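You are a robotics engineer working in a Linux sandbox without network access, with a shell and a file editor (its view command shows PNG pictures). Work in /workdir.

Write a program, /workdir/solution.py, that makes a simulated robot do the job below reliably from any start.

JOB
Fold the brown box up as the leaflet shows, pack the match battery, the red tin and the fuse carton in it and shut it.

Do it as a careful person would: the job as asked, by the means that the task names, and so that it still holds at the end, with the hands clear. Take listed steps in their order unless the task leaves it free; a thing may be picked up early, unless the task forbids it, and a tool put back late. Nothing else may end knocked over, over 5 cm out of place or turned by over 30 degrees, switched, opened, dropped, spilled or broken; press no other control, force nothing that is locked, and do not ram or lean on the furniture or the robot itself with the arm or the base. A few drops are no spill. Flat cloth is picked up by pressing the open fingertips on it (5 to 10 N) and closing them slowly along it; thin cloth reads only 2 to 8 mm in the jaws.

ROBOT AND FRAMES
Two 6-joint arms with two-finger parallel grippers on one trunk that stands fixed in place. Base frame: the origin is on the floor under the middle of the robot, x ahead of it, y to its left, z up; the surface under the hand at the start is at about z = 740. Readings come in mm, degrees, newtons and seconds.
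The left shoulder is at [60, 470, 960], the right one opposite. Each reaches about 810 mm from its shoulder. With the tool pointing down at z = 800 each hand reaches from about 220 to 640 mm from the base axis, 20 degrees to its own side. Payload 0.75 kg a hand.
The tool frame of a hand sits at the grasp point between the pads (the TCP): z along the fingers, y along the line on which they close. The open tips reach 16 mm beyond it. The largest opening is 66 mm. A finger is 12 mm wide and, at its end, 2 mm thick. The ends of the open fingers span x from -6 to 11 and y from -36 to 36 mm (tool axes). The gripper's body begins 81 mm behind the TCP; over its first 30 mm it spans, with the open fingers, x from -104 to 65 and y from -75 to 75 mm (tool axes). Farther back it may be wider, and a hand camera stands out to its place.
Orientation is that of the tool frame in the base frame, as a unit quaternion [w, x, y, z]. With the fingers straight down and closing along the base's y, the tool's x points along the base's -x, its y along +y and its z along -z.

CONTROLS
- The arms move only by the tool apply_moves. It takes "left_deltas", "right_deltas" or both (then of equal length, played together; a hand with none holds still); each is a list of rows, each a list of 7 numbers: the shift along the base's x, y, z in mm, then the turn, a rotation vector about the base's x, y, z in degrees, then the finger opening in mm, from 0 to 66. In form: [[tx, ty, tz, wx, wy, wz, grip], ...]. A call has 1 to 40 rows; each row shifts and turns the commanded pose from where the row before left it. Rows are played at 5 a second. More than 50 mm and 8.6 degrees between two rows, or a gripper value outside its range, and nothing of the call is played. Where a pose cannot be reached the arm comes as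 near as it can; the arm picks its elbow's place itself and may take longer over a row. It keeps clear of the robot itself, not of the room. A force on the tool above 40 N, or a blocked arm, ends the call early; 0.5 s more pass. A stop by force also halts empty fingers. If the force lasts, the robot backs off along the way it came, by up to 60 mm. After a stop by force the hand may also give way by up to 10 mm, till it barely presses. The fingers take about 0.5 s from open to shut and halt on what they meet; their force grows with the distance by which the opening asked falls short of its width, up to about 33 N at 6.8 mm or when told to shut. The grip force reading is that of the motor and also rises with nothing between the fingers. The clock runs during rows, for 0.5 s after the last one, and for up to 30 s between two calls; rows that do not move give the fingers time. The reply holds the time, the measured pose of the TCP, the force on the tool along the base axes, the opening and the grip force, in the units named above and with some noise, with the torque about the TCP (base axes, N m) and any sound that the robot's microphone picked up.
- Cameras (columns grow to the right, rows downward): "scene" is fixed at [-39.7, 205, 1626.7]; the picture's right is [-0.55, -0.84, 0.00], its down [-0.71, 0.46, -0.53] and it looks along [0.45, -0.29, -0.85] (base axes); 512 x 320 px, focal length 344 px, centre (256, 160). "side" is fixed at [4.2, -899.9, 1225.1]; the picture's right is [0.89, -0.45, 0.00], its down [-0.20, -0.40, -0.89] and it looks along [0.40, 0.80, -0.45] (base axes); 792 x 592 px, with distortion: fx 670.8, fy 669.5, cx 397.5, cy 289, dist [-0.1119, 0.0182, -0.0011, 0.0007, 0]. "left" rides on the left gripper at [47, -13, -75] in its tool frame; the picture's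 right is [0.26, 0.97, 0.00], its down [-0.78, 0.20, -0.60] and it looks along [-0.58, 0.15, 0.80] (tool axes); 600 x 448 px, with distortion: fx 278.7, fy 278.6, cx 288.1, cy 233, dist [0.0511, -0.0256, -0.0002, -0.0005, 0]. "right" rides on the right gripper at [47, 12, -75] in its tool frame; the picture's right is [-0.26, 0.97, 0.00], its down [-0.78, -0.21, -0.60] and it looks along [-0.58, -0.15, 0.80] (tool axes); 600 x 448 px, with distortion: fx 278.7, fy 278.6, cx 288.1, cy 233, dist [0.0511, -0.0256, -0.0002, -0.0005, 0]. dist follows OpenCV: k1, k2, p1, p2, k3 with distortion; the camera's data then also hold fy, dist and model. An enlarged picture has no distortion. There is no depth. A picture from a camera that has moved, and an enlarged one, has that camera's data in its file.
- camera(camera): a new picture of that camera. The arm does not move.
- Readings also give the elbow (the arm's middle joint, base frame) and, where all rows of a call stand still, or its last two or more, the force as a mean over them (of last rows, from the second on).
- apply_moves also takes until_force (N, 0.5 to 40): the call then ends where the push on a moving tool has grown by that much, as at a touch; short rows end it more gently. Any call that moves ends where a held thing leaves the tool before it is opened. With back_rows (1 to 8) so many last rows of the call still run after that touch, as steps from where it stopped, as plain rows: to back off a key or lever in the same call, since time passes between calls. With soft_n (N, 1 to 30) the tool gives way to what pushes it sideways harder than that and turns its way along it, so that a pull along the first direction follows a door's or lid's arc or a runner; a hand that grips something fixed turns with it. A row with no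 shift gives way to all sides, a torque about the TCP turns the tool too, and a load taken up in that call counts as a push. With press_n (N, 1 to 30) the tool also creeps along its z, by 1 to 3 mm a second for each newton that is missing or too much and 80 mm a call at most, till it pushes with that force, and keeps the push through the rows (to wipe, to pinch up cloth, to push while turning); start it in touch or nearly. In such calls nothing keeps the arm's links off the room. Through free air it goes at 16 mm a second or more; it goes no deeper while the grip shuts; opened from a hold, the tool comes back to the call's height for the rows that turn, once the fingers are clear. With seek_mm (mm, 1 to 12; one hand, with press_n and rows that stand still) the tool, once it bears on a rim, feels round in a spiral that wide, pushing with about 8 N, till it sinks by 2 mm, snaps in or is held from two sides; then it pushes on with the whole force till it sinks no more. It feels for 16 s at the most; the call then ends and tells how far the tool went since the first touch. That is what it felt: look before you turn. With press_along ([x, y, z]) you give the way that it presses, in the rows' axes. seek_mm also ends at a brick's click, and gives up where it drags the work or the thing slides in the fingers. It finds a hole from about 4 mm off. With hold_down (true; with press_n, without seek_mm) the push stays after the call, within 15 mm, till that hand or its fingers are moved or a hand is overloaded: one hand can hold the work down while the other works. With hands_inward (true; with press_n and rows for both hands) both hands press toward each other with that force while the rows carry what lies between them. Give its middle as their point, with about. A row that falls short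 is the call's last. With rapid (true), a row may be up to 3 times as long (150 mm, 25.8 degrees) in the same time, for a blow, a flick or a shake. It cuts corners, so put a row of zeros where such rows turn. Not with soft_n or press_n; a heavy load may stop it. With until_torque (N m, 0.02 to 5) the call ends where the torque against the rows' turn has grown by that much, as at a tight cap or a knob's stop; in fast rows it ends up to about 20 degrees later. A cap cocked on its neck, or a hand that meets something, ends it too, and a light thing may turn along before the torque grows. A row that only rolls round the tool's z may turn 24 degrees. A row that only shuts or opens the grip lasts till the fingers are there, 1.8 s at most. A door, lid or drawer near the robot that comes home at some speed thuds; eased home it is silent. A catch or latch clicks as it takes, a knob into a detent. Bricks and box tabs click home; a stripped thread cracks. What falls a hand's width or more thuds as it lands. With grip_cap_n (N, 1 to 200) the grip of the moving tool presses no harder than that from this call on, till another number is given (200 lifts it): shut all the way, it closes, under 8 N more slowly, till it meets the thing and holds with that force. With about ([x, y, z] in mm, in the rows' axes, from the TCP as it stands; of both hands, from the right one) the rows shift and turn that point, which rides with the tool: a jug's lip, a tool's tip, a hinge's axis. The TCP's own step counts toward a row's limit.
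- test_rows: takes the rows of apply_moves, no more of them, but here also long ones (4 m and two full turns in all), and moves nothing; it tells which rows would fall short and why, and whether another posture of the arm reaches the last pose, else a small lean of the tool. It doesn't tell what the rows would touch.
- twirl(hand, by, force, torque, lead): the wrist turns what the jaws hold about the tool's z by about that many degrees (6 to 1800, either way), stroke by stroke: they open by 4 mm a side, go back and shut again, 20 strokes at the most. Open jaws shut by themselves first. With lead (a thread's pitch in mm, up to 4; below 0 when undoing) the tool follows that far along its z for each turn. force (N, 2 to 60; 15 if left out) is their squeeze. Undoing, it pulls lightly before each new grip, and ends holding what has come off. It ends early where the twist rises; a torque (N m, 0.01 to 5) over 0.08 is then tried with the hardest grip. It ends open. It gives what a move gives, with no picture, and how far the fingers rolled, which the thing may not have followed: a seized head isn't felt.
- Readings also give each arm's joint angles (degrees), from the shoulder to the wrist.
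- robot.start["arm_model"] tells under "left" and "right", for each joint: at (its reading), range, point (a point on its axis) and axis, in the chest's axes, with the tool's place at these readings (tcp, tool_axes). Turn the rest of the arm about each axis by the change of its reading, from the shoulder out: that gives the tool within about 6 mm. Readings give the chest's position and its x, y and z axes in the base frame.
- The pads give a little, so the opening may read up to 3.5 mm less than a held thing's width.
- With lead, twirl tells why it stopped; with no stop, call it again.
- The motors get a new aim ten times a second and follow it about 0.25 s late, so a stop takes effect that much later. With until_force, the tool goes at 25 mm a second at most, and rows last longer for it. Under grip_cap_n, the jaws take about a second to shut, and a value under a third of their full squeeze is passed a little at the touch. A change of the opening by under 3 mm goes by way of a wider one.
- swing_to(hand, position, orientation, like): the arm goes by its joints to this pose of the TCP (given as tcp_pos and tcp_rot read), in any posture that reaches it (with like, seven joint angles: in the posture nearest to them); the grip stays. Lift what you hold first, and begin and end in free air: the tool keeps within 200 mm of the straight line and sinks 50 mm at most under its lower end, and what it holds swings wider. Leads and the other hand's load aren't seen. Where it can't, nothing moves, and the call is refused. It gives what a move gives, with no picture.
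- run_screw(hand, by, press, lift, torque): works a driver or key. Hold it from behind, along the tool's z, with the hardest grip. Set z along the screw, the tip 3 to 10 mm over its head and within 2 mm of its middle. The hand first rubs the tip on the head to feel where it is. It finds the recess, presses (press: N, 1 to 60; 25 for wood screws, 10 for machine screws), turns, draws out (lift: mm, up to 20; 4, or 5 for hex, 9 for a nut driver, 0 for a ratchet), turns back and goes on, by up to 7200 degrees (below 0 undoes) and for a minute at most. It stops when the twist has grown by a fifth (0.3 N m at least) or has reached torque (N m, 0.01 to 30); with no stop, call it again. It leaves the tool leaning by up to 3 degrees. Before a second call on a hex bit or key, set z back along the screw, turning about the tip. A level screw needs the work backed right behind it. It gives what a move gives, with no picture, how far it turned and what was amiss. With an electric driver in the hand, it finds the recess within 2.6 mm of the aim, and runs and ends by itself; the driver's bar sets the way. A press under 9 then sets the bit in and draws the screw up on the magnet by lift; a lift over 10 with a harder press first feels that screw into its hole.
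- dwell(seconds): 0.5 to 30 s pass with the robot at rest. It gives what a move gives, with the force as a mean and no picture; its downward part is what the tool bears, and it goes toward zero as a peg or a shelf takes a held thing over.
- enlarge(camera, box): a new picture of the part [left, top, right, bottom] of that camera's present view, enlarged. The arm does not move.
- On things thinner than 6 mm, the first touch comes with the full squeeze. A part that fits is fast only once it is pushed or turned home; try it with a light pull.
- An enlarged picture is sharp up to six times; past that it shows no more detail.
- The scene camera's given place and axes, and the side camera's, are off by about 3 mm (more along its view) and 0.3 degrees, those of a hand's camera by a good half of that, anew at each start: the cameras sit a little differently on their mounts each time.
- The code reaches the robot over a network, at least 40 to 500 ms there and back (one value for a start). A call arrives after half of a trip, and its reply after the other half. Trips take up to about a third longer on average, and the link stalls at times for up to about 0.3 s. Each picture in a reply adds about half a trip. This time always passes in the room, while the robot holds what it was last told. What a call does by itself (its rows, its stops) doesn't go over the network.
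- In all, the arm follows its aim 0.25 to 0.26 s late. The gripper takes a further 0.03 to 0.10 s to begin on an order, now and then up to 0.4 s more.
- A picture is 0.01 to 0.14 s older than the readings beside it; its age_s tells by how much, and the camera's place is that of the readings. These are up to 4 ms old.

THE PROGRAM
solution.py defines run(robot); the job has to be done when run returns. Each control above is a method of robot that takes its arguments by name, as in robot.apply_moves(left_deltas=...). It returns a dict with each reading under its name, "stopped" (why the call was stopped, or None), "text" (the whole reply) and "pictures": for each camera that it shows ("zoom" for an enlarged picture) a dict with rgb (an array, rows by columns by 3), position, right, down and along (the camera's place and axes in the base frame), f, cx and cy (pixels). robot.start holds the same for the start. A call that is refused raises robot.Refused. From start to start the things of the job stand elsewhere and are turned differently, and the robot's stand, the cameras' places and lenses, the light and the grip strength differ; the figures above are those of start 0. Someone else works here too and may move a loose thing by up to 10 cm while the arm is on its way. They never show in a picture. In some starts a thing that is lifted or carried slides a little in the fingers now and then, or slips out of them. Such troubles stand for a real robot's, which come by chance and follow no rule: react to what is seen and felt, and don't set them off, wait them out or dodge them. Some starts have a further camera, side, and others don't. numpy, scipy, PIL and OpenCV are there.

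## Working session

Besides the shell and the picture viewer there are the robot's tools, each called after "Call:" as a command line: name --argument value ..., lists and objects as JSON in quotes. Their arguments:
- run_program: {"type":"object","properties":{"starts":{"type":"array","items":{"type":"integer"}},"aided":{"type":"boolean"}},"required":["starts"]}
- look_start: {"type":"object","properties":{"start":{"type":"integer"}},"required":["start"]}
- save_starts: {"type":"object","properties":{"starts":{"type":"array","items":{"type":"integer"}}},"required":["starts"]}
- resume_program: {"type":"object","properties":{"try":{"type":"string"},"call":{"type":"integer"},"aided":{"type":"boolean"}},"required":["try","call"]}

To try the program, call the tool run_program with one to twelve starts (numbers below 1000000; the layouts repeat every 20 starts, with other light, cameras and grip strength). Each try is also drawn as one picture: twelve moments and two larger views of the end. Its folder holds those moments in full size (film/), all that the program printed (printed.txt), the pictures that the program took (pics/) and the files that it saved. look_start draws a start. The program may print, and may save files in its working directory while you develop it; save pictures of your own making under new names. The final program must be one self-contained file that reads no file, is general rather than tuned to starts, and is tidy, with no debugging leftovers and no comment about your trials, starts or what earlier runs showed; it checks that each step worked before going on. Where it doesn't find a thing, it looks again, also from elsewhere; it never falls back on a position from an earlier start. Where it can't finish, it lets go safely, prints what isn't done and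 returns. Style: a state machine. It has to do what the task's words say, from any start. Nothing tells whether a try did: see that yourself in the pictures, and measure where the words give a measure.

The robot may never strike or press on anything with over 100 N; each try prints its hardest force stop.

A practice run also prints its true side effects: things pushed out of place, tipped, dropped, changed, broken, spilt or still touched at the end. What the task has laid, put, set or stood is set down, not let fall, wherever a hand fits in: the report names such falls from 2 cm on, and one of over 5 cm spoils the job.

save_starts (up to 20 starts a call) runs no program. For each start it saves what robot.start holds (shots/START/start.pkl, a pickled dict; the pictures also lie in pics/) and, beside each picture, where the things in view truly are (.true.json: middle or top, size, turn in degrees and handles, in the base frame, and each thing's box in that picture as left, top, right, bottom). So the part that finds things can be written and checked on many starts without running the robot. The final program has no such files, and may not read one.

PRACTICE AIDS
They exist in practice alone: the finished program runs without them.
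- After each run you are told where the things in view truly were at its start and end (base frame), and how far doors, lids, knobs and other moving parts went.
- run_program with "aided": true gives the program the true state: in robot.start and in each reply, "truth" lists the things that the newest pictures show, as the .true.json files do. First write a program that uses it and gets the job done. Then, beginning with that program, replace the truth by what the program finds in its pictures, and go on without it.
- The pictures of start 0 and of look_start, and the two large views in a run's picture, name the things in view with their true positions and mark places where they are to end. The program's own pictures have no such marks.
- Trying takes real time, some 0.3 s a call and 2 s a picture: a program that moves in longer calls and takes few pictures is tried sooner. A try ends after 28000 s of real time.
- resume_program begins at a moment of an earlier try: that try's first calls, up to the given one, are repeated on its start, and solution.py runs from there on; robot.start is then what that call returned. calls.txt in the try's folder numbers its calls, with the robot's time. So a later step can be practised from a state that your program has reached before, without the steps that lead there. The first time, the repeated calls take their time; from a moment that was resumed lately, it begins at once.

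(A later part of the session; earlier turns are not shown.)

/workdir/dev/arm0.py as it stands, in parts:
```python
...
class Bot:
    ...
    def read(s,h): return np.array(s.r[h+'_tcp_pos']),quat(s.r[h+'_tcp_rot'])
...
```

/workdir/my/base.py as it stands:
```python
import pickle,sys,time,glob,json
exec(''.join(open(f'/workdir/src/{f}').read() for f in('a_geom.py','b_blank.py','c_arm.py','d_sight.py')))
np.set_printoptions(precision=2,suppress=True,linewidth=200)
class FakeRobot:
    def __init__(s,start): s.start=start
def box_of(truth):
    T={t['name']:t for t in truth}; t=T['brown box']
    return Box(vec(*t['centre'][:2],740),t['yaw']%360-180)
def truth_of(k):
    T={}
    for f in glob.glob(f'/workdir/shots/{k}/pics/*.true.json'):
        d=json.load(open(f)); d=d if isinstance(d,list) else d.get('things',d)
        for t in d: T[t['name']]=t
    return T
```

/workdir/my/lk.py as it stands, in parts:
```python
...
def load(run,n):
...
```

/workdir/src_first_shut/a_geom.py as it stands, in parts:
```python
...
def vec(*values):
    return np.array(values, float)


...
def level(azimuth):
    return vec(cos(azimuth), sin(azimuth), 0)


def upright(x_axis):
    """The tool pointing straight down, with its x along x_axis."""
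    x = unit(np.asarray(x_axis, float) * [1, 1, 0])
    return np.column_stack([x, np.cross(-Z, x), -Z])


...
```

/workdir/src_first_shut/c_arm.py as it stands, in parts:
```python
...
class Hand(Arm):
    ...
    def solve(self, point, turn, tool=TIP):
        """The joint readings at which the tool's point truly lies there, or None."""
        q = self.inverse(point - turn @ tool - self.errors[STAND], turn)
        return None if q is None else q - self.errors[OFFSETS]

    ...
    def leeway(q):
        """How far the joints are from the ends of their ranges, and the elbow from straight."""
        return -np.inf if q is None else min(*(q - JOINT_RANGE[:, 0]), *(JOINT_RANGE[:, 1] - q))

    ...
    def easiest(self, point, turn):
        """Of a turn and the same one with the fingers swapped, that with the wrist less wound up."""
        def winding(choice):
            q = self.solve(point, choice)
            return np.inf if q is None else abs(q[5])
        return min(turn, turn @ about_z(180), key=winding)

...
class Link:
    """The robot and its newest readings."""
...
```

```bash
cd /workdir && cat d.sh; for r in 088_start25 088_start38; do W=170 sh d.sh $r FAR_SIDE | awk '/NEAR_SIDE/{exit} {print}' | head -34; done
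```

```text
# usage: sh d.sh [pattern of run dir] 
for d in $(ls -d runs/${1:-$(ls runs | tail -1 | cut -c1-3)}*); do echo "#### $d"; grep -v "agree\|^  [LR] \[" $d/dbg.txt | sed -n "/===.*${2:-}/,\$p" | cut -c1-${W:-170}; done
#### runs/088_start25
===== 96 162.4 FAR_SIDE
103 172.4   table in [-9.3  4.1] out [58.7 -1.2] phi -4 F [-4. -1. 11.] g 66.2 0.1  | 328 -200 16
105 175.6   landed in [-9.1  1.5] out [59.   1.4] phi -0 F [-6. -3.  9.] g 66.1 0.1  | 328 -200 16
106 176.8   lowered in [-9.3  1.6] out [58.8 -0.7] phi -2 F [-6. -2.  8.] g 66.1 0.0  | 328 -200 16
107 178.1   bite in [-0.8  1.7] out [49.6 -1.2] phi -3 F [-7. -3. 10.] g 48.5 2.1  | 327 -200 16
108 179.2   roll in [-0.4  1.5] out [49.7 -1.2] phi -3 F [11.  3. 29.] g 48.2 0.7  | 327 -200 16
109 180.6   roll in [-0.5  1.3] out [49.6  0.2] phi -1 F [ 4.  1. 26.] g 48.1 15.8 fs:2 | 327 -200 16
110 182.7   roll in [-0.5  1.4] out [49.3  7.1] phi 6 F [ 8.  1. 24.] g 48.1 15.9 fs:9 | 327 -200 16
111 185.7   roll in [-0.5  1.5] out [46.  19.9] phi 22 F [ 7. -1. 26.] g 48.0 20.2 fs:24 | 327 -200 16
112 188.5   roll in [-0.5  2.2] out [31.2 40.3] phi 50 F [ 7.  1. 19.] g 47.5 19.7 fs:52 | 327 -200 16
113 190.4   spread in [-0.9  1.8] out [35.7 46.5] phi 51 F [ 1.  1. 12.] g 55.8 0.1 fs:22 | 327 -200 15
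114 193.5   roll in [-2.   1.7] out [57.8  1.2] phi -0 F [-4. -2. 17.] g 57.8 0.2 fs:18 | 327 -200 15
115 195.1   spread in [-3.2  2.9] out [41.8  2.3] phi -1 F [11.  4. 15.] g 43.0 15.8  | 324 -203 15
116 199.0   roll in [-3.7  3.8] out [25.5 37.4] phi 49 F [-5. -3. 21.] g 42.5 18.5 fs:68 | 324 -203 15
117 200.4   spread in [-6.1  2.1] out [31.7 45.7] phi 49 F [ 1.  1. 12.] g 55.7 0.0 fs:33 | 325 -203 15
118 203.5   roll in [-7.6  1.6] out [52.2  0.2] phi -1 F [-5. -3. 17.] g 57.8 0.1  | 325 -203 15
119 205.1   spread in [-4.6  1.6] out [28.6  0.8] phi -1 F [ 6.  3. 18.] g 31.2 3.7 fs:48 | 326 -202 15
120 206.9   spread in [-1.8  1.6] out [2.  1.5] phi -1 F [ 8.  4. 10.] g 1.8 32.6 fs:86 | 330 -202 16
121 208.2   pinch in [-1.9  1.6] out [1.9 1.5] phi -1 F [6. 3. 9.] g 1.8 33.2  | 330 -202 16
123 211.8   deep in [-3.6  2.8] out [0.5 2.8] phi -0 F [ 5.  1. -4.] g 2.1 33.1  | 329 -203 16
125 216.6   over in [-4.9  1.6] out [-2.4  4.4] phi 47 F [-2. -1. 13.] g 1.8 33.3 fs:130 | 327 -206 15
126 219.4   back in [-3.1  3. ] out [0.5 3. ] phi 0 F [-5. -2.  2.] g 1.6 33.0 fs:90 | 330 -206 16
129 224.6   wide in [-54.8   1.3] out [13.1  2.2] phi 1 F [-2. -4. 17.] g 65.9 0.1 fs:72 | 324 -208 16
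130 228.3   130 in [-50.9   1.8] out [-23.4  28.1] phi 44 F [ 6.  2. 14.] g 36.0 0.1 fs:127 | 324 -209 16
   >> 131 stopped in row 4 (right hand): the held thing left the tool; the commanded pose is now the measured one
132 232.3   squashed in [-63.    1.4] out [-40.1  10. ] phi 21 F [ 1. -3. 12.] g 22.4 1.5 fs:111 | 295 -223 18
133 235.1   back in [-21.9  27.3] out [-4. 28.] phi 2 F [-7. -3.  2.] g 15.9 0.0 fs:73 | 306 -216 17
135 238.3   left in [-41.   69.8] out [ 4.7 70.3] phi 1 F [-1. -0. -4.] g 43.7 0.1  | 306 -216 17
140 247.9 LOOK 6 fs:74 | 312.3 -215.7 16.7   TRUE fs:73 | 306 -216 17
===== 140 247.9 FAR_SIDE
144 255.8   pinched in [-5.5 14.4] out [-1.7 14.3] phi -0 F [ 7.  2. -0.] g 1.8 33.0 fs:89 | 303 -216 17
145 258.4 R hauled [98.9  2.9 20.8] F [ 5.  4. -4.] g 1.8 33.3 fs:104 | 330 -194 1 tilt 1
146 259.5 R hauled [96.5  1.1 20.4] F [ 5.  4. -5.] g 1.8 33.0  | 327 -195 0 tilt 1
#### runs/088_start38
===== 69 106.8 FAR_SIDE
75 116.0   table in [-9.4  3.8] out [57.9 -2.2] phi -5 F [ 4.  2. 13.] g 65.6 0.1  | 325 -203 0
77 118.7   landed in [-9.8  0.6] out [58.1  0.7] phi 0 F [-5. -4. 10.] g 65.9 0.1  | 325 -203 0
78 119.7   lowered in [-9.5  0.7] out [58.3 -1.7] phi -2 F [-6. -4. 10.] g 65.9 0.0  | 325 -203 0
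79 120.9   bite in [-1.4  0.7] out [49.9 -2. ] phi -3 F [-7. -4. 10.] g 49.4 4.7  | 325 -202 0
80 121.9   roll in [-0.9  0.9] out [49.8 -1.8] phi -3 F [ 3.  1. 24.] g 48.8 3.2  | 325 -202 0
81 123.0   roll in [-0.5  0.7] out [49.6 -1. ] phi -2 F [10.  3. 28.] g 48.2 15.6  | 325 -202 0
82 125.1   roll in [-0.9  1. ] out [49.   6.6] phi 6 F [ 6. -0. 26.] g 48.2 15.3 fs:9 | 325 -202 0
83 127.9   roll in [-1.1  1.2] out [45.4 20. ] phi 22 F [ 8.  3. 26.] g 48.1 19.5 fs:24 | 325 -202 0
84 130.6   roll in [-2.4  1.2] out [29.6 39.3] phi 50 F [ 3. -1. 19.] g 47.8 17.7 fs:53 | 325 -202 0
85 132.3   spread in [-2.3  0.5] out [34.5 45.1] phi 50 F [ 2.  0. 14.] g 55.8 0.1 fs:22 | 324 -203 0
86 135.3   roll in [-2.3  0.9] out [57.4  0.5] phi -0 F [-3. -2. 15.] g 57.7 0.0 fs:20 | 324 -203 0
87 136.7   spread in [-2.4  1.2] out [44.4  0.9] phi -0 F [11.  6. 16.] g 44.8 19.6  | 323 -203 -1
88 140.5   roll in [-4.4  1.5] out [25.9 36. ] phi 49 F [ 1. -1. 17.] g 43.9 15.5 fs:69 | 323 -204 -1
89 142.2   spread in [-5.5  0.9] out [32.  44.1] phi 49 F [-0. -1. 13.] g 55.2 0.0 fs:32 | 323 -203 -1
90 145.3   roll in [-5.5  0.6] out [53.2 -0. ] phi -1 F [-1.  0. 12.] g 56.7 0.1  | 323 -204 -1
   >> 91 stopped in row 3 (right hand): the held thing left the tool; the commanded pose is now the measured one
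91 147.4   spread in [-4.9  0.6] out [30.1 -0.1] phi -1 F [2. 1. 1.] g 33.0 0.5 fs:46 | 324 -204 -1
92 149.0   spread in [-0.1  1.2] out [4.5 1.1] phi -1 F [9. 4. 6.] g 2.6 15.7 fs:86 | 329 -203 -1
93 150.2   pinch in [-1.7  0.9] out [2.1 0.8] phi -1 F [8. 5. 4.] g 1.8 32.7 fs:88 | 327 -203 -2
95 153.4   deep in [-2.8  6.2] out [1.2 6.2] phi -0 F [ 7.  4. -3.] g 2.0 33.0  | 326 -202 -1 tilt 1
97 157.9   over in [-6.4  4.1] out [-3.7  7. ] phi 47 F [1. 2. 6.] g 2.0 33.0 fs:129 | 323 -202 0 tilt 1
98 160.5   back in [-2.3  7.3] out [1.7 7.4] phi 0 F [-6. -4.  2.] g 2.0 32.4 fs:88 | 327 -204 0 tilt 1
101 165.5   wide in [-54.4   0.9] out [13.5  1.7] phi 1 F [-4. -2. 14.] g 65.9 0.1 fs:70 | 323 -205 0
102 168.8   130 in [-52.8   1.2] out [-24.8  27.6] phi 43 F [ 8.  4. 13.] g 36.5 0.0 fs:131 | 323 -205 0
103 171.4   squashed in [-58.3   1.6] out [-35.1  10.1] phi 20 F [ 4. -2. 13.] g 22.7 3.3 fs:127 | 297 -212 3
104 174.0   back in [-22.6  27. ] out [-4.7 27.9] phi 3 F [-6. -4.  1.] g 15.9 0.0 fs:72 | 298 -210 1
106 176.9   left in [-41.9  71.3] out [ 3.9 72.2] phi 1 F [-0. -1. -4.] g 43.8 0.0  | 298 -210 1
111 183.6 LOOK 4 fs:73 | 307.3 -207.1 1.9   TRUE fs:72 | 298 -210 1
===== 111 183.6 FAR_SIDE
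115 190.8   pinched in [-1.4 18. ] out [ 2.3 18. ] phi -0 F [ 4.  3. -0.] g 1.7 34.0 fs:89 | 300 -209 1
116 192.8 R hauled [95.6  0.8 20.5] F [ 5.  4. -0.] g 1.7 33.2 fs:104 | 325 -202 -1
117 193.8 R hauled [97.4 -0.3 20.8] F [-2. -1. -0.] g 1.7 32.6  | 327 -203 -1
```

```bash
cd /workdir && W=180 sh d.sh 088_start38 FRONT | awk '/===== .*FAR_WING/{exit} {print}'; W=170 sh d.sh 088_start38 NEAR_WING | awk '/===== .*FLAP/{exit} {print}' | head -30;  W=170 sh d.sh 088_start34 FAR_WING | awk '/===== .*NEAR_WING/{exit} {print}' | head -30
```

```text
#### runs/088_start38
===== 298 523.3 FRONT
302 531.4   pinched in [ 0.  16.5] out [ 3.5 16.5] phi 0 F [3. 3. 1.] g 1.5 33.4 ns:90 | 363 -238 0
303 535.4 R hauled [-97.2  -1.   19.6] F [ -3. -11.   8.] g 1.5 33.2  | 367 -6 -7
304 536.3 R hauled [-99.2  -1.   19.6] F [ 5. 10.  2.] g 1.5 33.1  | 365 -4 -5
306 539.3   left in [-26.   76.5] out [19.8 75.9] phi -1 F [-1. -0. -4.] g 44.0 0.1 ns:82 | 364 -3 -5
316 554.5 LOOK 12 fs:82 ns:83 ffe:88 nfe:88 fbe:87 nbe:89 inner:45 | 370.6 1.0 -4.6   TRUE inner:42 ns:82 nfe:84 nbe:84 ffe:84 fs:80 fbe:84 | 364 -3 -5
321 562.4 R pressed [ -1.3 -33.8   6.3] F [-1.  1. 16.] g 18.1 0.1  | 364 -3 -5
323 565.7 L behind [ 52.4 187.7  22.9] F [ 3. -2. -5.] g 0.2 25.5  | 364 -3 -5
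325 570.5 L up [ 55.8 144.8  51.8] F [-0.  4. -4.] g 0.2 26.1 inner:73 top:8 front:11 | 364 -3 -5
     plan [16.  9. 70.] [ 52.  139.6  53.5]
326 572.3 L up [ 54.7 113.7  68.1] F [-5.  7.  4.] g 32.7 0.1 inner:82 top:10 front:32 | 364 -3 -5
     plan [36.  9. 81.] [ 52.  113.8  65.1]
327 574.5 L up [53.5 90.  71.6] F [ 1.  3. -2.] g 66.0 0.0 inner:92 front:42 | 364 -3 -5
     plan [55.  9. 81.] [52.  91.3 70.6]
328 575.8 L behind the front [49.9 93.2 71.2] F [1. 4. 4.] g 65.8 0.3 inner:54 top:3 front:22 | 364 -3 -5
329 577.2 L roll [67.4 89.9 85.6] F [-10.  17.  15.] g 46.8 0.0 inner:47 top:0 front:50 | 371 -10 -9
     plan ((70, 7, 72), 38, 0, 3) [52.  75.6 75.9] 47
330 578.6 L roll [74.5 85.1 79.7] F [-6. 19. 11.] g 51.1 1.1 front:42 | 373 -12 -10
     plan ((81, 5, 68), 38, 0, 3) [52.  61.1 77. ] 50
331 580.0 L roll [77.  78.7 74.3] F [-5. 20. 11.] g 53.1 2.6 front:40 | 374 -12 -11
     plan ((88, 5, 68), 38, 0, 2.5) [52.  50.5 73.8] 52
332 581.9 L roll [77.3 77.6 58. ] F [-6. 19. 10.] g 51.6 4.3 front:33 | 374 -13 -11
     plan ((89, 8, 84), 33, 5, 1) [52.  46.2 60.1] 50
333 583.2 L roll [48.5 50.2 39.6] F [-5.  7.  1.] g 50.3 1.1 front:52 | 374 -13 -11
     plan ((90, 10, 98), 25, 8, 1) [52.  46.2 48.2] 49
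334 584.6 L roll [44.1 49.1 29.7] F [3. 1. 2.] g 46.7 1.7 front:50 | 374 -13 -11
     plan ((90, 11, 110), 16, 12, 1) [52.  49.6 39.6] 46
335 586.0 L roll [44.5 57.2 21.8] F [-4.  6.  2.] g 40.6 0.3 inner:50 front:46 | 374 -12 -11
     plan ((90, 13, 118), 14, 12, 1) [52.  53.3 33.7] 40
336 587.4 L roll [43.9 62.5 15.7] F [-6.  8.  1.] g 31.1 1.6 top:2 front:54 | 374 -12 -11
     plan ((90, 22, 122), 14, 11, 1) [52.  58.8 26.9] 30
337 588.7 L roll [44.3 67.  14.6] F [-8. 10.  5.] g 21.9 9.5 inner:47 front:63 | 374 -12 -11
     plan ((90, 34, 124), 14, 9, 1) [52.  66.  21.1] 21
338 590.6 L roll [44.6 66.5 16.3] F [-10.  11.   7.] g 17.4 18.9 inner:40 top:0 nfe:86 front:74 ffe:86 | 374 -12 -11
     plan ((90, 47, 123), 14, 7, 1) [52.  72.9 17.5] 13
339 592.0 L roll [45.4 71.6 19.3] F [-12.  12.  11.] g 9.5 15.7 inner:30 top:-2 nfe:88 front:82 ffe:88 | 375 -12 -11
     plan ((90, 58, 122), 14, 6, 0) [52.  79.1 15.6] 7
340 593.9 L rolled [46.4 77.4 21.4] F [-14.  14.  11.] g 2.7 32.8 inner:24 top:-8 front:86 | 375 -13 -11
350 608.9 LOOK 13 fs:83 ns:82 ffe:89 nfe:88 fbe:87 nbe:88 front:44 top:-4 inner:50 | 387.0 -29.7 -8.7   TRUE inner:40 ns:81 nfe:84 front:47 nbe:84 ffe:84 fs:81 fbe:84 | 380 -34 -9
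===== 350 608.9 FRONT
354 616.4   pinched in [-5.5 18. ] out [-1.8 18. ] phi -0 F [3. 9. 2.] g 1.7 33.2 ns:89 top:0 nfe:86 | 384 -35 -10
355 617.8 R hauled [-100.1   -3.    21.2] F [-3. -9.  3.] g 1.7 32.9  | 364 -4 -6
356 618.8 R hauled [-100.8    0.4   21. ] F [-2. -9.  6.] g 1.7 32.8  | 363 -2 -6
358 621.7   left in [-1.6 68.6] out [43.7 68.7] phi -0 F [-0. -1. -4.] g 43.4 0.0 ns:82 nfe:84 | 364 -2 -6
368 637.5 LOOK 14 fs:82 ns:83 ffe:89 nfe:88 fbe:86 nbe:88 front:43 top:-4 inner:50 | 369.6 2.7 -5.5   TRUE inner:40 ns:82 nfe:84 front:46 nbe:84 ffe:84 fs:81 fbe:84 | 364 -2 -6
373 645.7 R pressed [  1.4 -36.5   6.3] F [-3. -3. 21.] g 17.7 0.1  | 364 -2 -6
376 650.0 L behind [ 52.9 147.5  76.4] F [ 1.  1. -5.] g 0.2 24.7  | 364 -2 -6
378 654.4 L up [ 55.1 101.   70.6] F [-3.  2. -0.] g 0.2 23.9 inner:66 top:4 front:61 | 364 -2 -6
     plan [48.  9. 81.] [52.  99.7 69.4]
379 655.9 L up [53.7 94.8 72.5] F [-5.  5.  5.] g 33.4 0.1 inner:71 | 364 -2 -6
     plan [51.  9. 81.] [52.  95.5 70.1]
380 657.7 L up [53.  90.7 70.5] F [-2.  2.  3.] g 65.9 0.0 inner:80 top:6 | 364 -2 -6
     plan [55.  9. 81.] [52.  91.3 70.6]
381 659.1 L behind the front [53.1 90.1 72.2] F [1. 0. 4.] g 65.9 0.2 inner:76 | 364 -2 -6
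382 660.5 L roll [51.2 70.6 80.9] F [-1.  2.  2.] g 47.3 1.0 inner:61 top:4 nfe:87 front:79 ffe:87 | 364 -2 -6
     plan ((70, 7, 72), 38, 0, 3) [52.  75.6 75.9] 47
383 661.9 L roll [48.4 60.3 70. ] F [ 1.  2. -2.] g 50.6 0.5 inner:77 top:6 front:82 | 364 -2 -6
     plan ((81, 5, 68), 38, 0, 3) [52.  61.1 77. ] 50
384 663.3 L roll [47.8 50.9 65.9] F [-0.  2. -2.] g 51.7 0.3 nfe:89 front:88 ffe:89 | 364 -2 -6
     plan ((88, 5, 68), 38, 0, 2.5) [52.  50.5 73.8] 52
385 664.9 L roll [47.6 47.3 57.7] F [-6.  4.  4.] g 50.0 0.5 inner:86 top:8 nfe:91 front:91 ffe:91 | 364 -2 -6
     plan ((89, 8, 84), 33, 5, 1) [52.  46.2 60.1] 50
386 666.3 L roll [48.  46.9 48.6] F [-6.  4.  9.] g 49.7 1.3 inner:98 | 364 -2 -6
     plan ((90, 10, 98), 25, 8, 1) [52.  46.2 48.2] 49
   >> 387 stopped in row 3 (left hand): the held thing left the tool; the commanded pose is now the measured one
   >> 388 stopped in row 2 (left hand): the held thing left the tool; the commanded pose is now the measured one
389 670.8 L roll [48.5 51.1 35.7] F [ 3. -1.  6.] g 46.3 1.3 inner:117 ns:84 nfe:90 ffe:90 fs:84 | 364 -1 -6
     plan ((90, 11, 110), 16, 12, 1) [52.  49.6 39.6] 46
   >> 390 stopped in row 3 (left hand): the held thing left the tool; the commanded pose is now the measured one
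391 673.9 L roll [47.2 54.4 31. ] F [-3.  2.  6.] g 41.0 2.5 inner:120 top:12 | 363 0 -6
     plan ((90, 13, 118), 14, 12, 1) [52.  53.3 33.7] 40
392 675.8 L roll [46.8 60.1 24.7] F [-6.  5.  9.] g 31.5 8.5 ns:86 top:25 fs:86 | 363 0 -6
     plan ((90, 22, 122), 14, 11, 1) [52.  58.8 26.9] 30
   >> 393 stopped in row 3 (left hand): the held thing left the tool; the commanded pose is now the measured one
394 679.1 L roll [46.4 67.1 17.1] F [ 1. -0.  5.] g 22.0 6.0 inner:124 top:37 | 362 -1 -7
     plan ((90, 34, 124), 14, 9, 1) [52.  66.  21.1] 21
395 681.0 L roll [45.7 74.  14.1] F [-6.  5.  2.] g 14.1 6.7 ns:87 top:49 fs:87 | 361 -1 -6
     plan ((90, 47, 123), 14, 7, 1) [52.  72.9 17.5] 13
396 682.4 L roll [47.1 80.5 12.5] F [-7.  7.  2.] g 8.6 13.7 inner:121 top:58 | 363 0 -6
     plan ((90, 58, 122), 14, 6, 0) [52.  79.1 15.6] 7
397 683.7 L rolled [48.2 84.6 14.3] F [-8.  8. -0.] g 8.6 13.9  | 363 0 -7 tilt 1
408 698.3 R press 36 [-85.6  80.9  59.4] F [ 5. 14. 26.] g 9.6 0.1 inner:119 top:61 | 365 -4 -6 tilt 1
409 699.9 L draw [49.4 81.5 11.7] F [ 2. -1. 10.] g 8.7 13.9 inner:114 top:66 | 365 -4 -6
   >> 411 heard: click, click
411 702.5 R press 42 [-84.9  79.5  57.3] F [-0.  0. 39.] g 9.6 0.1 inner:100 top:81 | 365 -4 -6
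421 718.5 LOOK 15 fs:91 ns:90 ffe:89 nfe:88 fbe:87 nbe:88 front:90 top:79 inner:100 | 371.4 0.1 -5.3   TRUE inner:99 ns:89 top:80 nfe:90 front:90 nbe:84 ffe:90 fs:89 fbe:84 | 365 -
#### runs/088_start38
===== 464 801.5 NEAR_WING
468 810.1   pinched in [-1.6 20. ] out [ 2.2 20. ] phi 0 F [-0. -2.  7.] g 1.8 33.4  | 356 -5 -9
469 812.0 R hauled [-99.5  -2.1  23.1] F [-5. -9.  3.] g 1.7 33.1  | 369 31 6
470 813.0 R hauled [-98.9   0.6  22.9] F [-5. -9.  7.] g 1.7 32.9  | 370 35 6
472 816.0   left in [-31.1  67.1] out [13.3 67.5] phi 0 F [ 0.  1. -4.] g 44.3 0.1  | 370 35 6
476 821.8 LOOK 17 fs:91 ns:90 ffe:88 nfe:88 fbe:87 nbe:89 front:89 top:78 inner:100 fw:95 | 375.7 39.8 7.0   TRUE inner:99 ns:90 top:80 nfe:90 front:90 nbe:83 ffe:90 fs:8
480 828.5   table in [-14.6   4.3] out [52.6 -2.2] phi -6 F [-2.  0. 11.] g 65.5 0.0  | 370 35 6
482 831.2   landed in [-12.    0.3] out [56.3  0.2] phi -0 F [ 1.  2. 15.] g 66.3 0.1  | 370 35 6
483 832.2   lowered in [-11.8   0.6] out [55.7 -1. ] phi -1 F [-1.  0. 17.] g 65.5 0.0  | 370 35 6
484 833.1   lowered in [-11.8   0.7] out [55.7 -2.2] phi -2 F [-3. -0. 21.] g 65.6 0.1  | 370 35 6
485 834.8   bite in [2.2 0.9] out [44.5 -2.1] phi -4 F [-0. -2. 21.] g 40.4 0.8  | 369 35 6
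486 836.3   roll in [4.7 0.6] out [46.  -1.9] phi -3 F [ 4.  3. 25.] g 39.4 0.1  | 369 35 6
487 837.5   roll in [5.  0.4] out [44.4 -0.9] phi -2 F [ 3. -1. 20.] g 37.4 12.5  | 369 35 6
488 840.0   roll in [6.5 0.5] out [35.8  3.6] phi 6 F [ 2. -2. 24.] g 27.5 0.1  | 368 33 6
490 843.2   left in [ 1.5 71.1] out [46.9 76.6] phi 7 F [ 0.  1. -5.] g 43.7 0.0  | 371 34 7
494 848.6 LOOK 18 fs:91 ns:89 ffe:88 nfe:81 fbe:88 nbe:89 front:89 top:78 inner:100 fw:95 nw:4 | 376.3 38.8 7.3   TRUE inner:99 ns:90 top:80 nfe:90 front:90 nbe:83 ffe:90
===== 494 848.6 NEAR_WING
501 858.7   table in [-14.4   4.4] out [53.3 -2.2] phi -6 F [-1. -2. 13.] g 66.0 0.0  | 371 34 7
503 861.4   landed in [-11.6   0.5] out [56.4  0.4] phi -0 F [ 2.  2. 15.] g 66.0 0.1  | 371 34 7
504 862.5   lowered in [-11.7   0.5] out [56.  -1.2] phi -1 F [-2. -1. 17.] g 65.7 0.0  | 371 34 7
505 863.5   lowered in [-12.    0.7] out [55.6 -2.2] phi -2 F [-1. -1. 18.] g 65.7 0.0  | 371 34 7
506 864.6   bite in [1.6 0.5] out [44.3 -2.4] phi -4 F [ 0. -2. 18.] g 40.8 4.5  | 369 34 7
507 865.6   roll in [2.1 0.5] out [44.4 -2.3] phi -4 F [ 1.  2. 27.] g 40.4 2.7  | 369 34 7
508 866.8   roll in [2.3 0.6] out [44.2 -0.9] phi -2 F [ 4. -2. 18.] g 39.9 12.5 nw:2 | 369 34 7
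509 868.8   roll in [1.8 0.5] out [43.6  4.7] phi 6 F [ 8.  1. 25.] g 40.0 16.4 nw:10 | 369 34 7
510 871.7   roll in [1.7 0.5] out [40.7 16.2] phi 22 F [ 7. -2. 28.] g 40.0 19.2 nw:26 | 369 34 7
511 874.5   roll in [1.4 0.2] out [28.3 32.1] phi 50 F [ 2. -0. 26.] g 39.7 19.1 nw:54 | 369 34 7
512 876.2   spread in [1.8 0.3] out [32.9 38.6] phi 51 F [-7. -2. 13.] g 47.3 0.0 nw:23 | 369 34 7
513 879.2   roll in [1.  0.3] out [51.9 -0.2] phi -1 F [-1. -1. 14.] g 48.9 0.1  | 369 34 7
#### runs/088_start34
===== 337 603.5 FAR_WING
341 610.2   table in [-15.1   4.1] out [52.4 -2.2] phi -5 F [-3. -2. 15.] g 65.8 0.1  | 373 3 -7
343 613.0   landed in [-14.5   0.1] out [53.2 -0.1] phi -0 F [ 2.  1. 16.] g 65.7 0.6  | 373 3 -7
344 614.1   lowered in [-14.8   0.4] out [52.8 -1.2] phi -1 F [-5. -3.  9.] g 65.7 0.0  | 373 3 -7
345 615.1   lowered in [-14.9   0.3] out [53.  -1.9] phi -2 F [-6. -4. 12.] g 65.9 0.6  | 373 3 -7
346 616.4   bite in [-1.7  0.8] out [39.8 -2.1] phi -4 F [-7. -5. 13.] g 39.6 0.1  | 373 4 -7
347 617.5   roll in [-1.6  0.4] out [40.  -2.2] phi -3 F [ 7.  4. 24.] g 39.6 0.0  | 373 4 -7
348 618.8   roll in [-1.4  0.3] out [39.3 -0.9] phi -2 F [ 6.  2. 26.] g 38.7 13.2 fw:2 | 373 4 -7
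349 620.9   roll in [-1.7  0.4] out [38.8  4.6] phi 6 F [ 7. -0. 25.] g 38.7 13.1 fw:9 | 373 4 -7
350 623.9   roll in [0.2 0.1] out [26.4 10.6] phi 22 F [ 5.  1. 25.] g 26.3 0.0 fw:0 | 374 4 -7
352 627.2   left in [-7.4 60. ] out [35.3 77.4] phi 22 F [-0.  0. -4.] g 44.1 0.0  | 371 5 -8
356 632.4 LOOK 13 fs:90 ns:90 ffe:78 nfe:81 fbe:86 nbe:88 front:89 top:79 inner:100 fw:1 | 372.5 5.9 -7.5   TRUE fs:89 ffe:90 fbe:84 front:89 top:88 inner:92 ns:89 nfe:90
===== 356 632.4 FAR_WING
362 641.4   table in [-13.5   4. ] out [54.3 -2.1] phi -5 F [-3. -2. 11.] g 66.1 0.1  | 371 5 -8
364 644.1   landed in [-13.8   0.4] out [54.4  0.4] phi 0 F [-4. -3. 10.] g 66.2 0.2  | 371 5 -8
365 645.1   lowered in [-13.5   0.2] out [54.6 -1.8] phi -2 F [-5. -4. 11.] g 66.1 0.1  | 371 5 -8
366 646.3   bite in [-2.4  0.1] out [41.1 -2.4] phi -3 F [-5. -4. 10.] g 41.6 5.3  | 371 7 -8
367 647.3   roll in [-2.2  0. ] out [41.2 -2.4] phi -3 F [ 2.  1. 21.] g 41.4 4.8  | 371 7 -8
368 648.8   roll in [-2.  -0.2] out [40.9 -1.7] phi -2 F [10.  4. 28.] g 40.9 13.9 fw:2 | 371 7 -8
369 650.8   roll in [-2.1  0. ] out [40.9  4.2] phi 6 F [ 7. -0. 27.] g 41.2 13.7 fw:9 | 371 7 -8
370 653.9   roll in [-2.3  0.1] out [37.2 16.2] phi 22 F [ 6. -0. 27.] g 40.7 16.5 fw:26 | 371 7 -8
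371 656.8   roll in [-2.5  0.1] out [24.3 32.2] phi 50 F [ 3. -0. 20.] g 39.8 16.5 fw:53 | 371 7 -8
372 658.5   spread in [-2.4  0.2] out [28.4 37.9] phi 51 F [ 3.  1. 12.] g 46.7 0.0 fw:23 | 371 7 -8
373 661.5   roll in [-2.5  0.2] out [47.9 -0.4] phi -1 F [-3. -2. 15.] g 48.4 0.1  | 371 7 -8
374 663.0   spread in [-2.9  0.5] out [36.4  0.1] phi -1 F [10.  7. 14.] g 37.3 17.9  | 371 6 -8
375 667.3   roll in [-3.6  0.6] out [21.2 28.9] phi 49 F [-1. -2. 20.] g 35.6 16.4 fw:73 | 371 6 -8
376 668.6   spread in [-4.8  0.3] out [27.6 37.7] phi 49 F [ 1. -0. 12.] g 47.4 0.0 fw:36 | 371 6 -8
377 671.6   roll in [-5.   0.4] out [46.  -0.1] phi -1 F [-2. -0. 12.] g 49.0 0.0  | 371 6 -8
378 673.2   spread in [-3.3  0.2] out [26.3 -0.2] phi -1 F [ 7.  5. 18.] g 27.6 2.1 fw:47 | 372 6 -8
```

```bash
cd /workdir && for r in 084_start33 086_start33 087_start36 088_start25 088_start34 088_start38 $(ls runs | grep -E "^0(6[3-9]|7[0-2])"); do if grep -q "L behind the front" runs/$r/dbg.txt; then echo "## $r"; grep -B4 -E "L behind \[" runs/$r/dbg.txt | grep LOOK | sed 's/.*TRUE//' | head -1;  grep -E "L up|L behind|L roll " runs/$r/dbg.txt | head -6 | cut -c1-130; fi; done
```

```text
## 086_start33
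 fbe:84 inner:42 fs:81 ffe:85 nfe:83 nbe:84 ns:83 | 364 1 -5
340 584.8 L behind [ 51.5 187.   25.3] F [-7.  3.  2.] g 0.0 25.5  | 365 2 -5
342 589.6 L up [ 53.5 145.3  47.2] F [ 0.  4. -5.] g 0.0 25.7 inner:72 top:8 front:11 | 365 2 -5
343 591.5 L up [ 53.8 113.1  68.4] F [-7.  5.  3.] g 32.3 0.0 inner:78 top:10 front:38 | 365 2 -5
344 593.4 L up [53.9 91.2 71. ] F [-1.  4. -2.] g 65.7 0.1 inner:88 front:48 | 365 2 -5
345 594.8 L behind the front [51.2 90.7 73.4] F [3. 1. 3.] g 65.8 0.2 front:46 | 365 2 -5
346 596.1 L roll [50.9 71.7 79.5] F [-0.  3.  3.] g 47.1 1.9 inner:66 top:4 front:77 ffe:87 nfe:87 | 365 2 -5
## 087_start36
 ns:80 nfe:83 nbe:83 inner:42 fs:81 ffe:85 fbe:84 | 362 11 -4
359 556.4 L behind [ 52.6 188.2  22.9] F [ 0.  0. -5.] g 0.0 19.7  | 362 11 -4
361 560.9 L up [ 54.9 145.1  48.5] F [-0.  3. -5.] g 0.0 19.5 front:12 top:8 inner:73 | 362 11 -4
362 562.7 L up [ 54.8 113.5  67.9] F [-6.  6.  4.] g 33.2 0.1 front:36 top:10 inner:79 | 362 11 -4
363 564.6 L up [54.  91.  70.2] F [-0.  3. -3.] g 65.8 0.1 front:48 inner:86 | 362 11 -4
364 566.0 L behind the front [50.5 90.7 73.5] F [2. 1. 4.] g 66.0 0.0 front:46 | 362 11 -4
365 567.3 L roll [55.6 75.7 88. ] F [-7.  9. 14.] g 45.7 0.1 nfe:86 front:74 top:2 inner:54 | 364 8 -5
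## 088_start25
 fs:82 fbe:85 ffe:84 inner:42 nbe:84 ns:80 nfe:84 | 364 3 -5
357 672.8 L behind [ 54.4 188.2  25.4] F [-1.  0. -3.] g 0.0 25.8  | 365 3 -5
359 677.9 L up [ 55.3 144.4  47.9] F [ 2.  3. -5.] g 0.0 25.8 front:12 top:8 inner:73 | 365 3 -5
360 680.1 L up [ 54.1 111.8  69.1] F [-7.  5.  3.] g 32.8 0.0 front:40 inner:77 | 365 3 -5
361 682.4 L up [53.5 91.2 70.4] F [ 2.  1. -3.] g 65.8 0.1 front:50 top:10 inner:86 | 365 3 -5
362 683.9 L behind the front [51.  91.4 72.1] F [1. 2. 2.] g 66.0 0.1 front:48 | 365 3 -5
363 685.4 L roll [50.3 71.  79.8] F [-4.  4.  3.] g 47.3 1.6 ffe:87 front:78 top:4 inner:64 nfe:87 | 365 3 -5
## 088_start34
 fs:79 ffe:84 fbe:84 inner:41 ns:81 nfe:84 nbe:84 | 366 6 -5
295 537.5 L behind [ 51.4 187.5  23.2] F [-2. -1. -4.] g 0.0 22.2  | 366 6 -5
297 542.3 L up [ 56.1 145.   49. ] F [ 1.  4. -5.] g 0.0 22.0 front:12 top:8 inner:71 | 366 6 -5
298 544.4 L up [ 55.8 114.5  67.9] F [-4.  6.  3.] g 32.2 0.1 front:35 top:10 inner:80 | 366 6 -5
299 546.6 L up [54.5 89.9 72. ] F [-0.  3. -3.] g 65.4 0.1 front:47 inner:88 | 366 6 -5
300 548.0 L behind the front [49.5 88.7 72.9] F [2. 0. 3.] g 65.6 0.1 front:42 inner:93 | 366 6 -5
301 549.4 L roll [57.6 78.6 87.9] F [-6. 10. 14.] g 46.0 0.0 front:68 top:3 inner:60 | 370 4 -7
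## 088_start38
 inner:42 ns:82 nfe:84 nbe:84 ffe:84 fs:80 fbe:84 | 364 -3 -5
323 565.7 L behind [ 52.4 187.7  22.9] F [ 3. -2. -5.] g 0.2 25.5  | 364 -3 -5
325 570.5 L up [ 55.8 144.8  51.8] F [-0.  4. -4.] g 0.2 26.1 inner:73 top:8 front:11 | 364 -3 -5
326 572.3 L up [ 54.7 113.7  68.1] F [-5.  7.  4.] g 32.7 0.1 inner:82 top:10 front:32 | 364 -3 -5
327 574.5 L up [53.5 90.  71.6] F [ 1.  3. -2.] g 66.0 0.0 inner:92 front:42 | 364 -3 -5
328 575.8 L behind the front [49.9 93.2 71.2] F [1. 4. 4.] g 65.8 0.3 inner:54 top:3 front:22 | 364 -3 -5
329 577.2 L roll [67.4 89.9 85.6] F [-10.  17.  15.] g 46.8 0.0 inner:47 top:0 front:50 | 371 -10 -9
## 071_start9
 inner:41 nfe:83 ffe:84 ns:83 fs:80 nbe:83 fbe:84 | 371 5 -5
26 548.2 L behind [ 45.4 188.7  24.2] F [ 0.  1. -4.] g 0.0 25.7  | 371 4 -5
28 552.6 L up [ 46.7 142.1  54.8] F [ 0.  2. -6.] g 0.0 25.8 inner:72 top:9 front:13 | 371 4 -5
29 555.0 L up [ 46.4 103.3  74.3] F [-5.  5.  4.] g 26.8 0.1 inner:79 front:42 | 371 4 -5
30 557.9 L up [45.3 75.2 67.7] F [-5.  6.  2.] g 54.1 0.0 inner:95 front:56 | 371 3 -5
31 559.8 L behind the front [43.6 69.6 66.6] F [2. 2. 5.] g 53.7 0.2 inner:99 ffe:85 | 370 3 -5
32 561.0 L roll [45.3 65.8 62.3] F [-2.  4.  7.] g 44.1 3.3 nfe:86 ffe:99 front:67 | 370 3 -5
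## 072_start9
 inner:41 nfe:83 ffe:84 ns:83 fs:80 nbe:83 fbe:84 | 374 8 -5
28 550.0 L behind [ 45.1 189.1  24.2] F [-1. -0. -4.] g 0.1 26.1  | 374 7 -5
30 554.4 L up [ 46.2 146.5  51.8] F [ 0.  3. -5.] g 0.1 25.7 inner:68 top:8 front:12 | 374 7 -5
31 556.3 L up [ 46.3 111.5  71.6] F [-6.  6.  2.] g 27.0 0.1 inner:79 top:10 front:36 | 374 7 -5
32 558.1 L up [45.9 85.  75.6] F [-1.  3. -0.] g 53.9 0.1 inner:83 front:53 | 374 7 -5
33 559.3 L behind the front [44.  85.3 75.3] F [3. 2. 4.] g 56.1 0.1 inner:88 front:48 | 374 7 -5
34 560.5 L roll [44.9 71.5 75.9] F [2. 3. 4.] g 45.2 1.9 inner:76 nfe:86 top:6 front:71 | 375 5 -5
```

View /workdir/runs/088_start34/film.png

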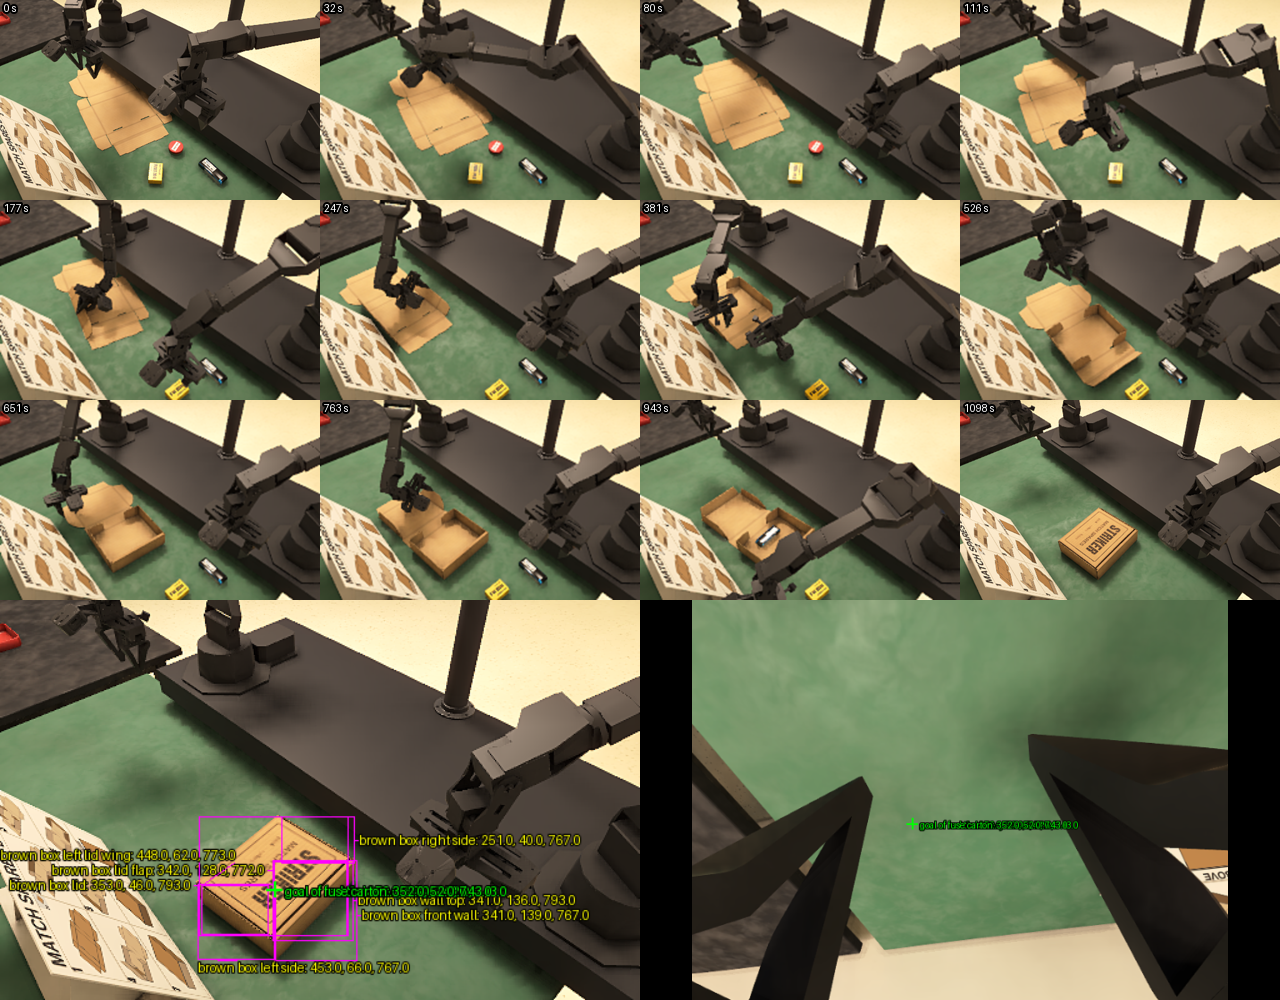

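```bash
cd /workdir && cat my/ed.py mk.sh fin.sh; ls runs/088_start34/pics | tail -8; python3 - <<'E'
exec(open('/workdir/my/base.py').read())
import pickle
link=Link(FakeRobot(pickle.load(open('/workdir/runs/088_start38/start.pkl','rb'))))
h=link.left
for d in range(120,660,30):
    out=[]
    for az in (-90,-60,-30,0):
        p=h.shoulder*[1,1,0]+d*level(az)+vec(0,0,744)
        out.append('%5.0f/%5.0f'%tuple(h.leeway(h.solve(p+u*Z,h.easiest(p,upright(level(az))))) for u in (0,70)))
    print(d,out)
E
```

```text
def sub(f,a,b):
    f='/workdir/src/'+f; s=open(f).read(); assert s.count(a)==1,(f,a,s.count(a)); open(f,'w').write(s.replace(a,b))
def cut(f,a,b,new):
    f='/workdir/src/'+f; s=open(f).read(); assert s.count(a)==1,(f,a,s.count(a)); i=s.index(a); j=s.index(b,i) if b else len(s); open(f,'w').write(s[:i]+new+s[j:])
# usage: sh mk.sh [STOP] [run call]
cd /workdir/src; cat a_*.py b_*.py c_*.py d_*.py e_*.py f_*.py g_*.py z_dev.py > ../solution.py; cd ..
[ -n "$1" ] && echo "STOP='$1'" >> solution.py
[ -n "$2" ] && echo "RESUME=('$2',$3)" >> solution.py
python3 -m py_compile solution.py; python3 -m pyflakes solution.py 2>/dev/null | head
# final build: no dev lines
cd /workdir/src; cat a_*.py b_*.py c_*.py d_*.py e_*.py f_*.py g_*.py | grep -v '#D$' > ../solution.py; cd ..
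python3 -m py_compile solution.py; python3 -m pyflakes solution.py 2>/dev/null | head; awk 'length>110{print FILENAME": "FNR" long "length}' solution.py; grep -n "say(\|note(\|#D" solution.py
615_left.json
615_left.png
616_left.json
616_left.png
663_left.json
663_left.png
665_left.json
665_left.png
120 ['   10/   14', '   10/   14', '   10/   14', '   10/   14']
150 ['   16/   19', '   16/   19', '   16/   19', '   16/   19']
180 ['   22/   24', '   22/   24', '   22/   24', '   22/   24']
210 ['   28/   30', '   28/   30', '   28/   30', '   28/   30']
240 ['   34/   36', '   34/   36', '   34/   36', '   34/   36']
270 ['   40/   42', '   40/   42', '   40/   42', '   40/   42']
300 ['   47/   48', '   47/   48', '   47/   48', '   47/   48']
330 ['   46/   55', '   46/   55', '   46/   55', '   46/   55']
360 ['   43/   53', '   43/   53', '   43/   53', '   43/   53']
390 ['   39/   49', '   39/   49', '   39/   49', '   39/   49']
420 ['   35/   44', '   35/   44', '   35/   44', '   35/   44']
450 ['   31/   39', '   31/   39', '   31/   39', '   31/   39']
480 ['   27/   34', '   27/   34', '   27/   34', '   27/   34']
510 ['   22/   29', '   22/   29', '   22/   29', '   22/   29']
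540 ['   16/   23', '   16/   23', '   16/   23', '   16/   23']
570 ['    9/   15', '    9/   15', '    9/   15', '    9/   15']
600 ['   -4/ -inf', '   -4/ -inf', '   -4/ -inf', '   -4/ -inf']
630 [' -inf/ -inf', ' -inf/ -inf', ' -inf/ -inf', ' -inf/ -inf']
```

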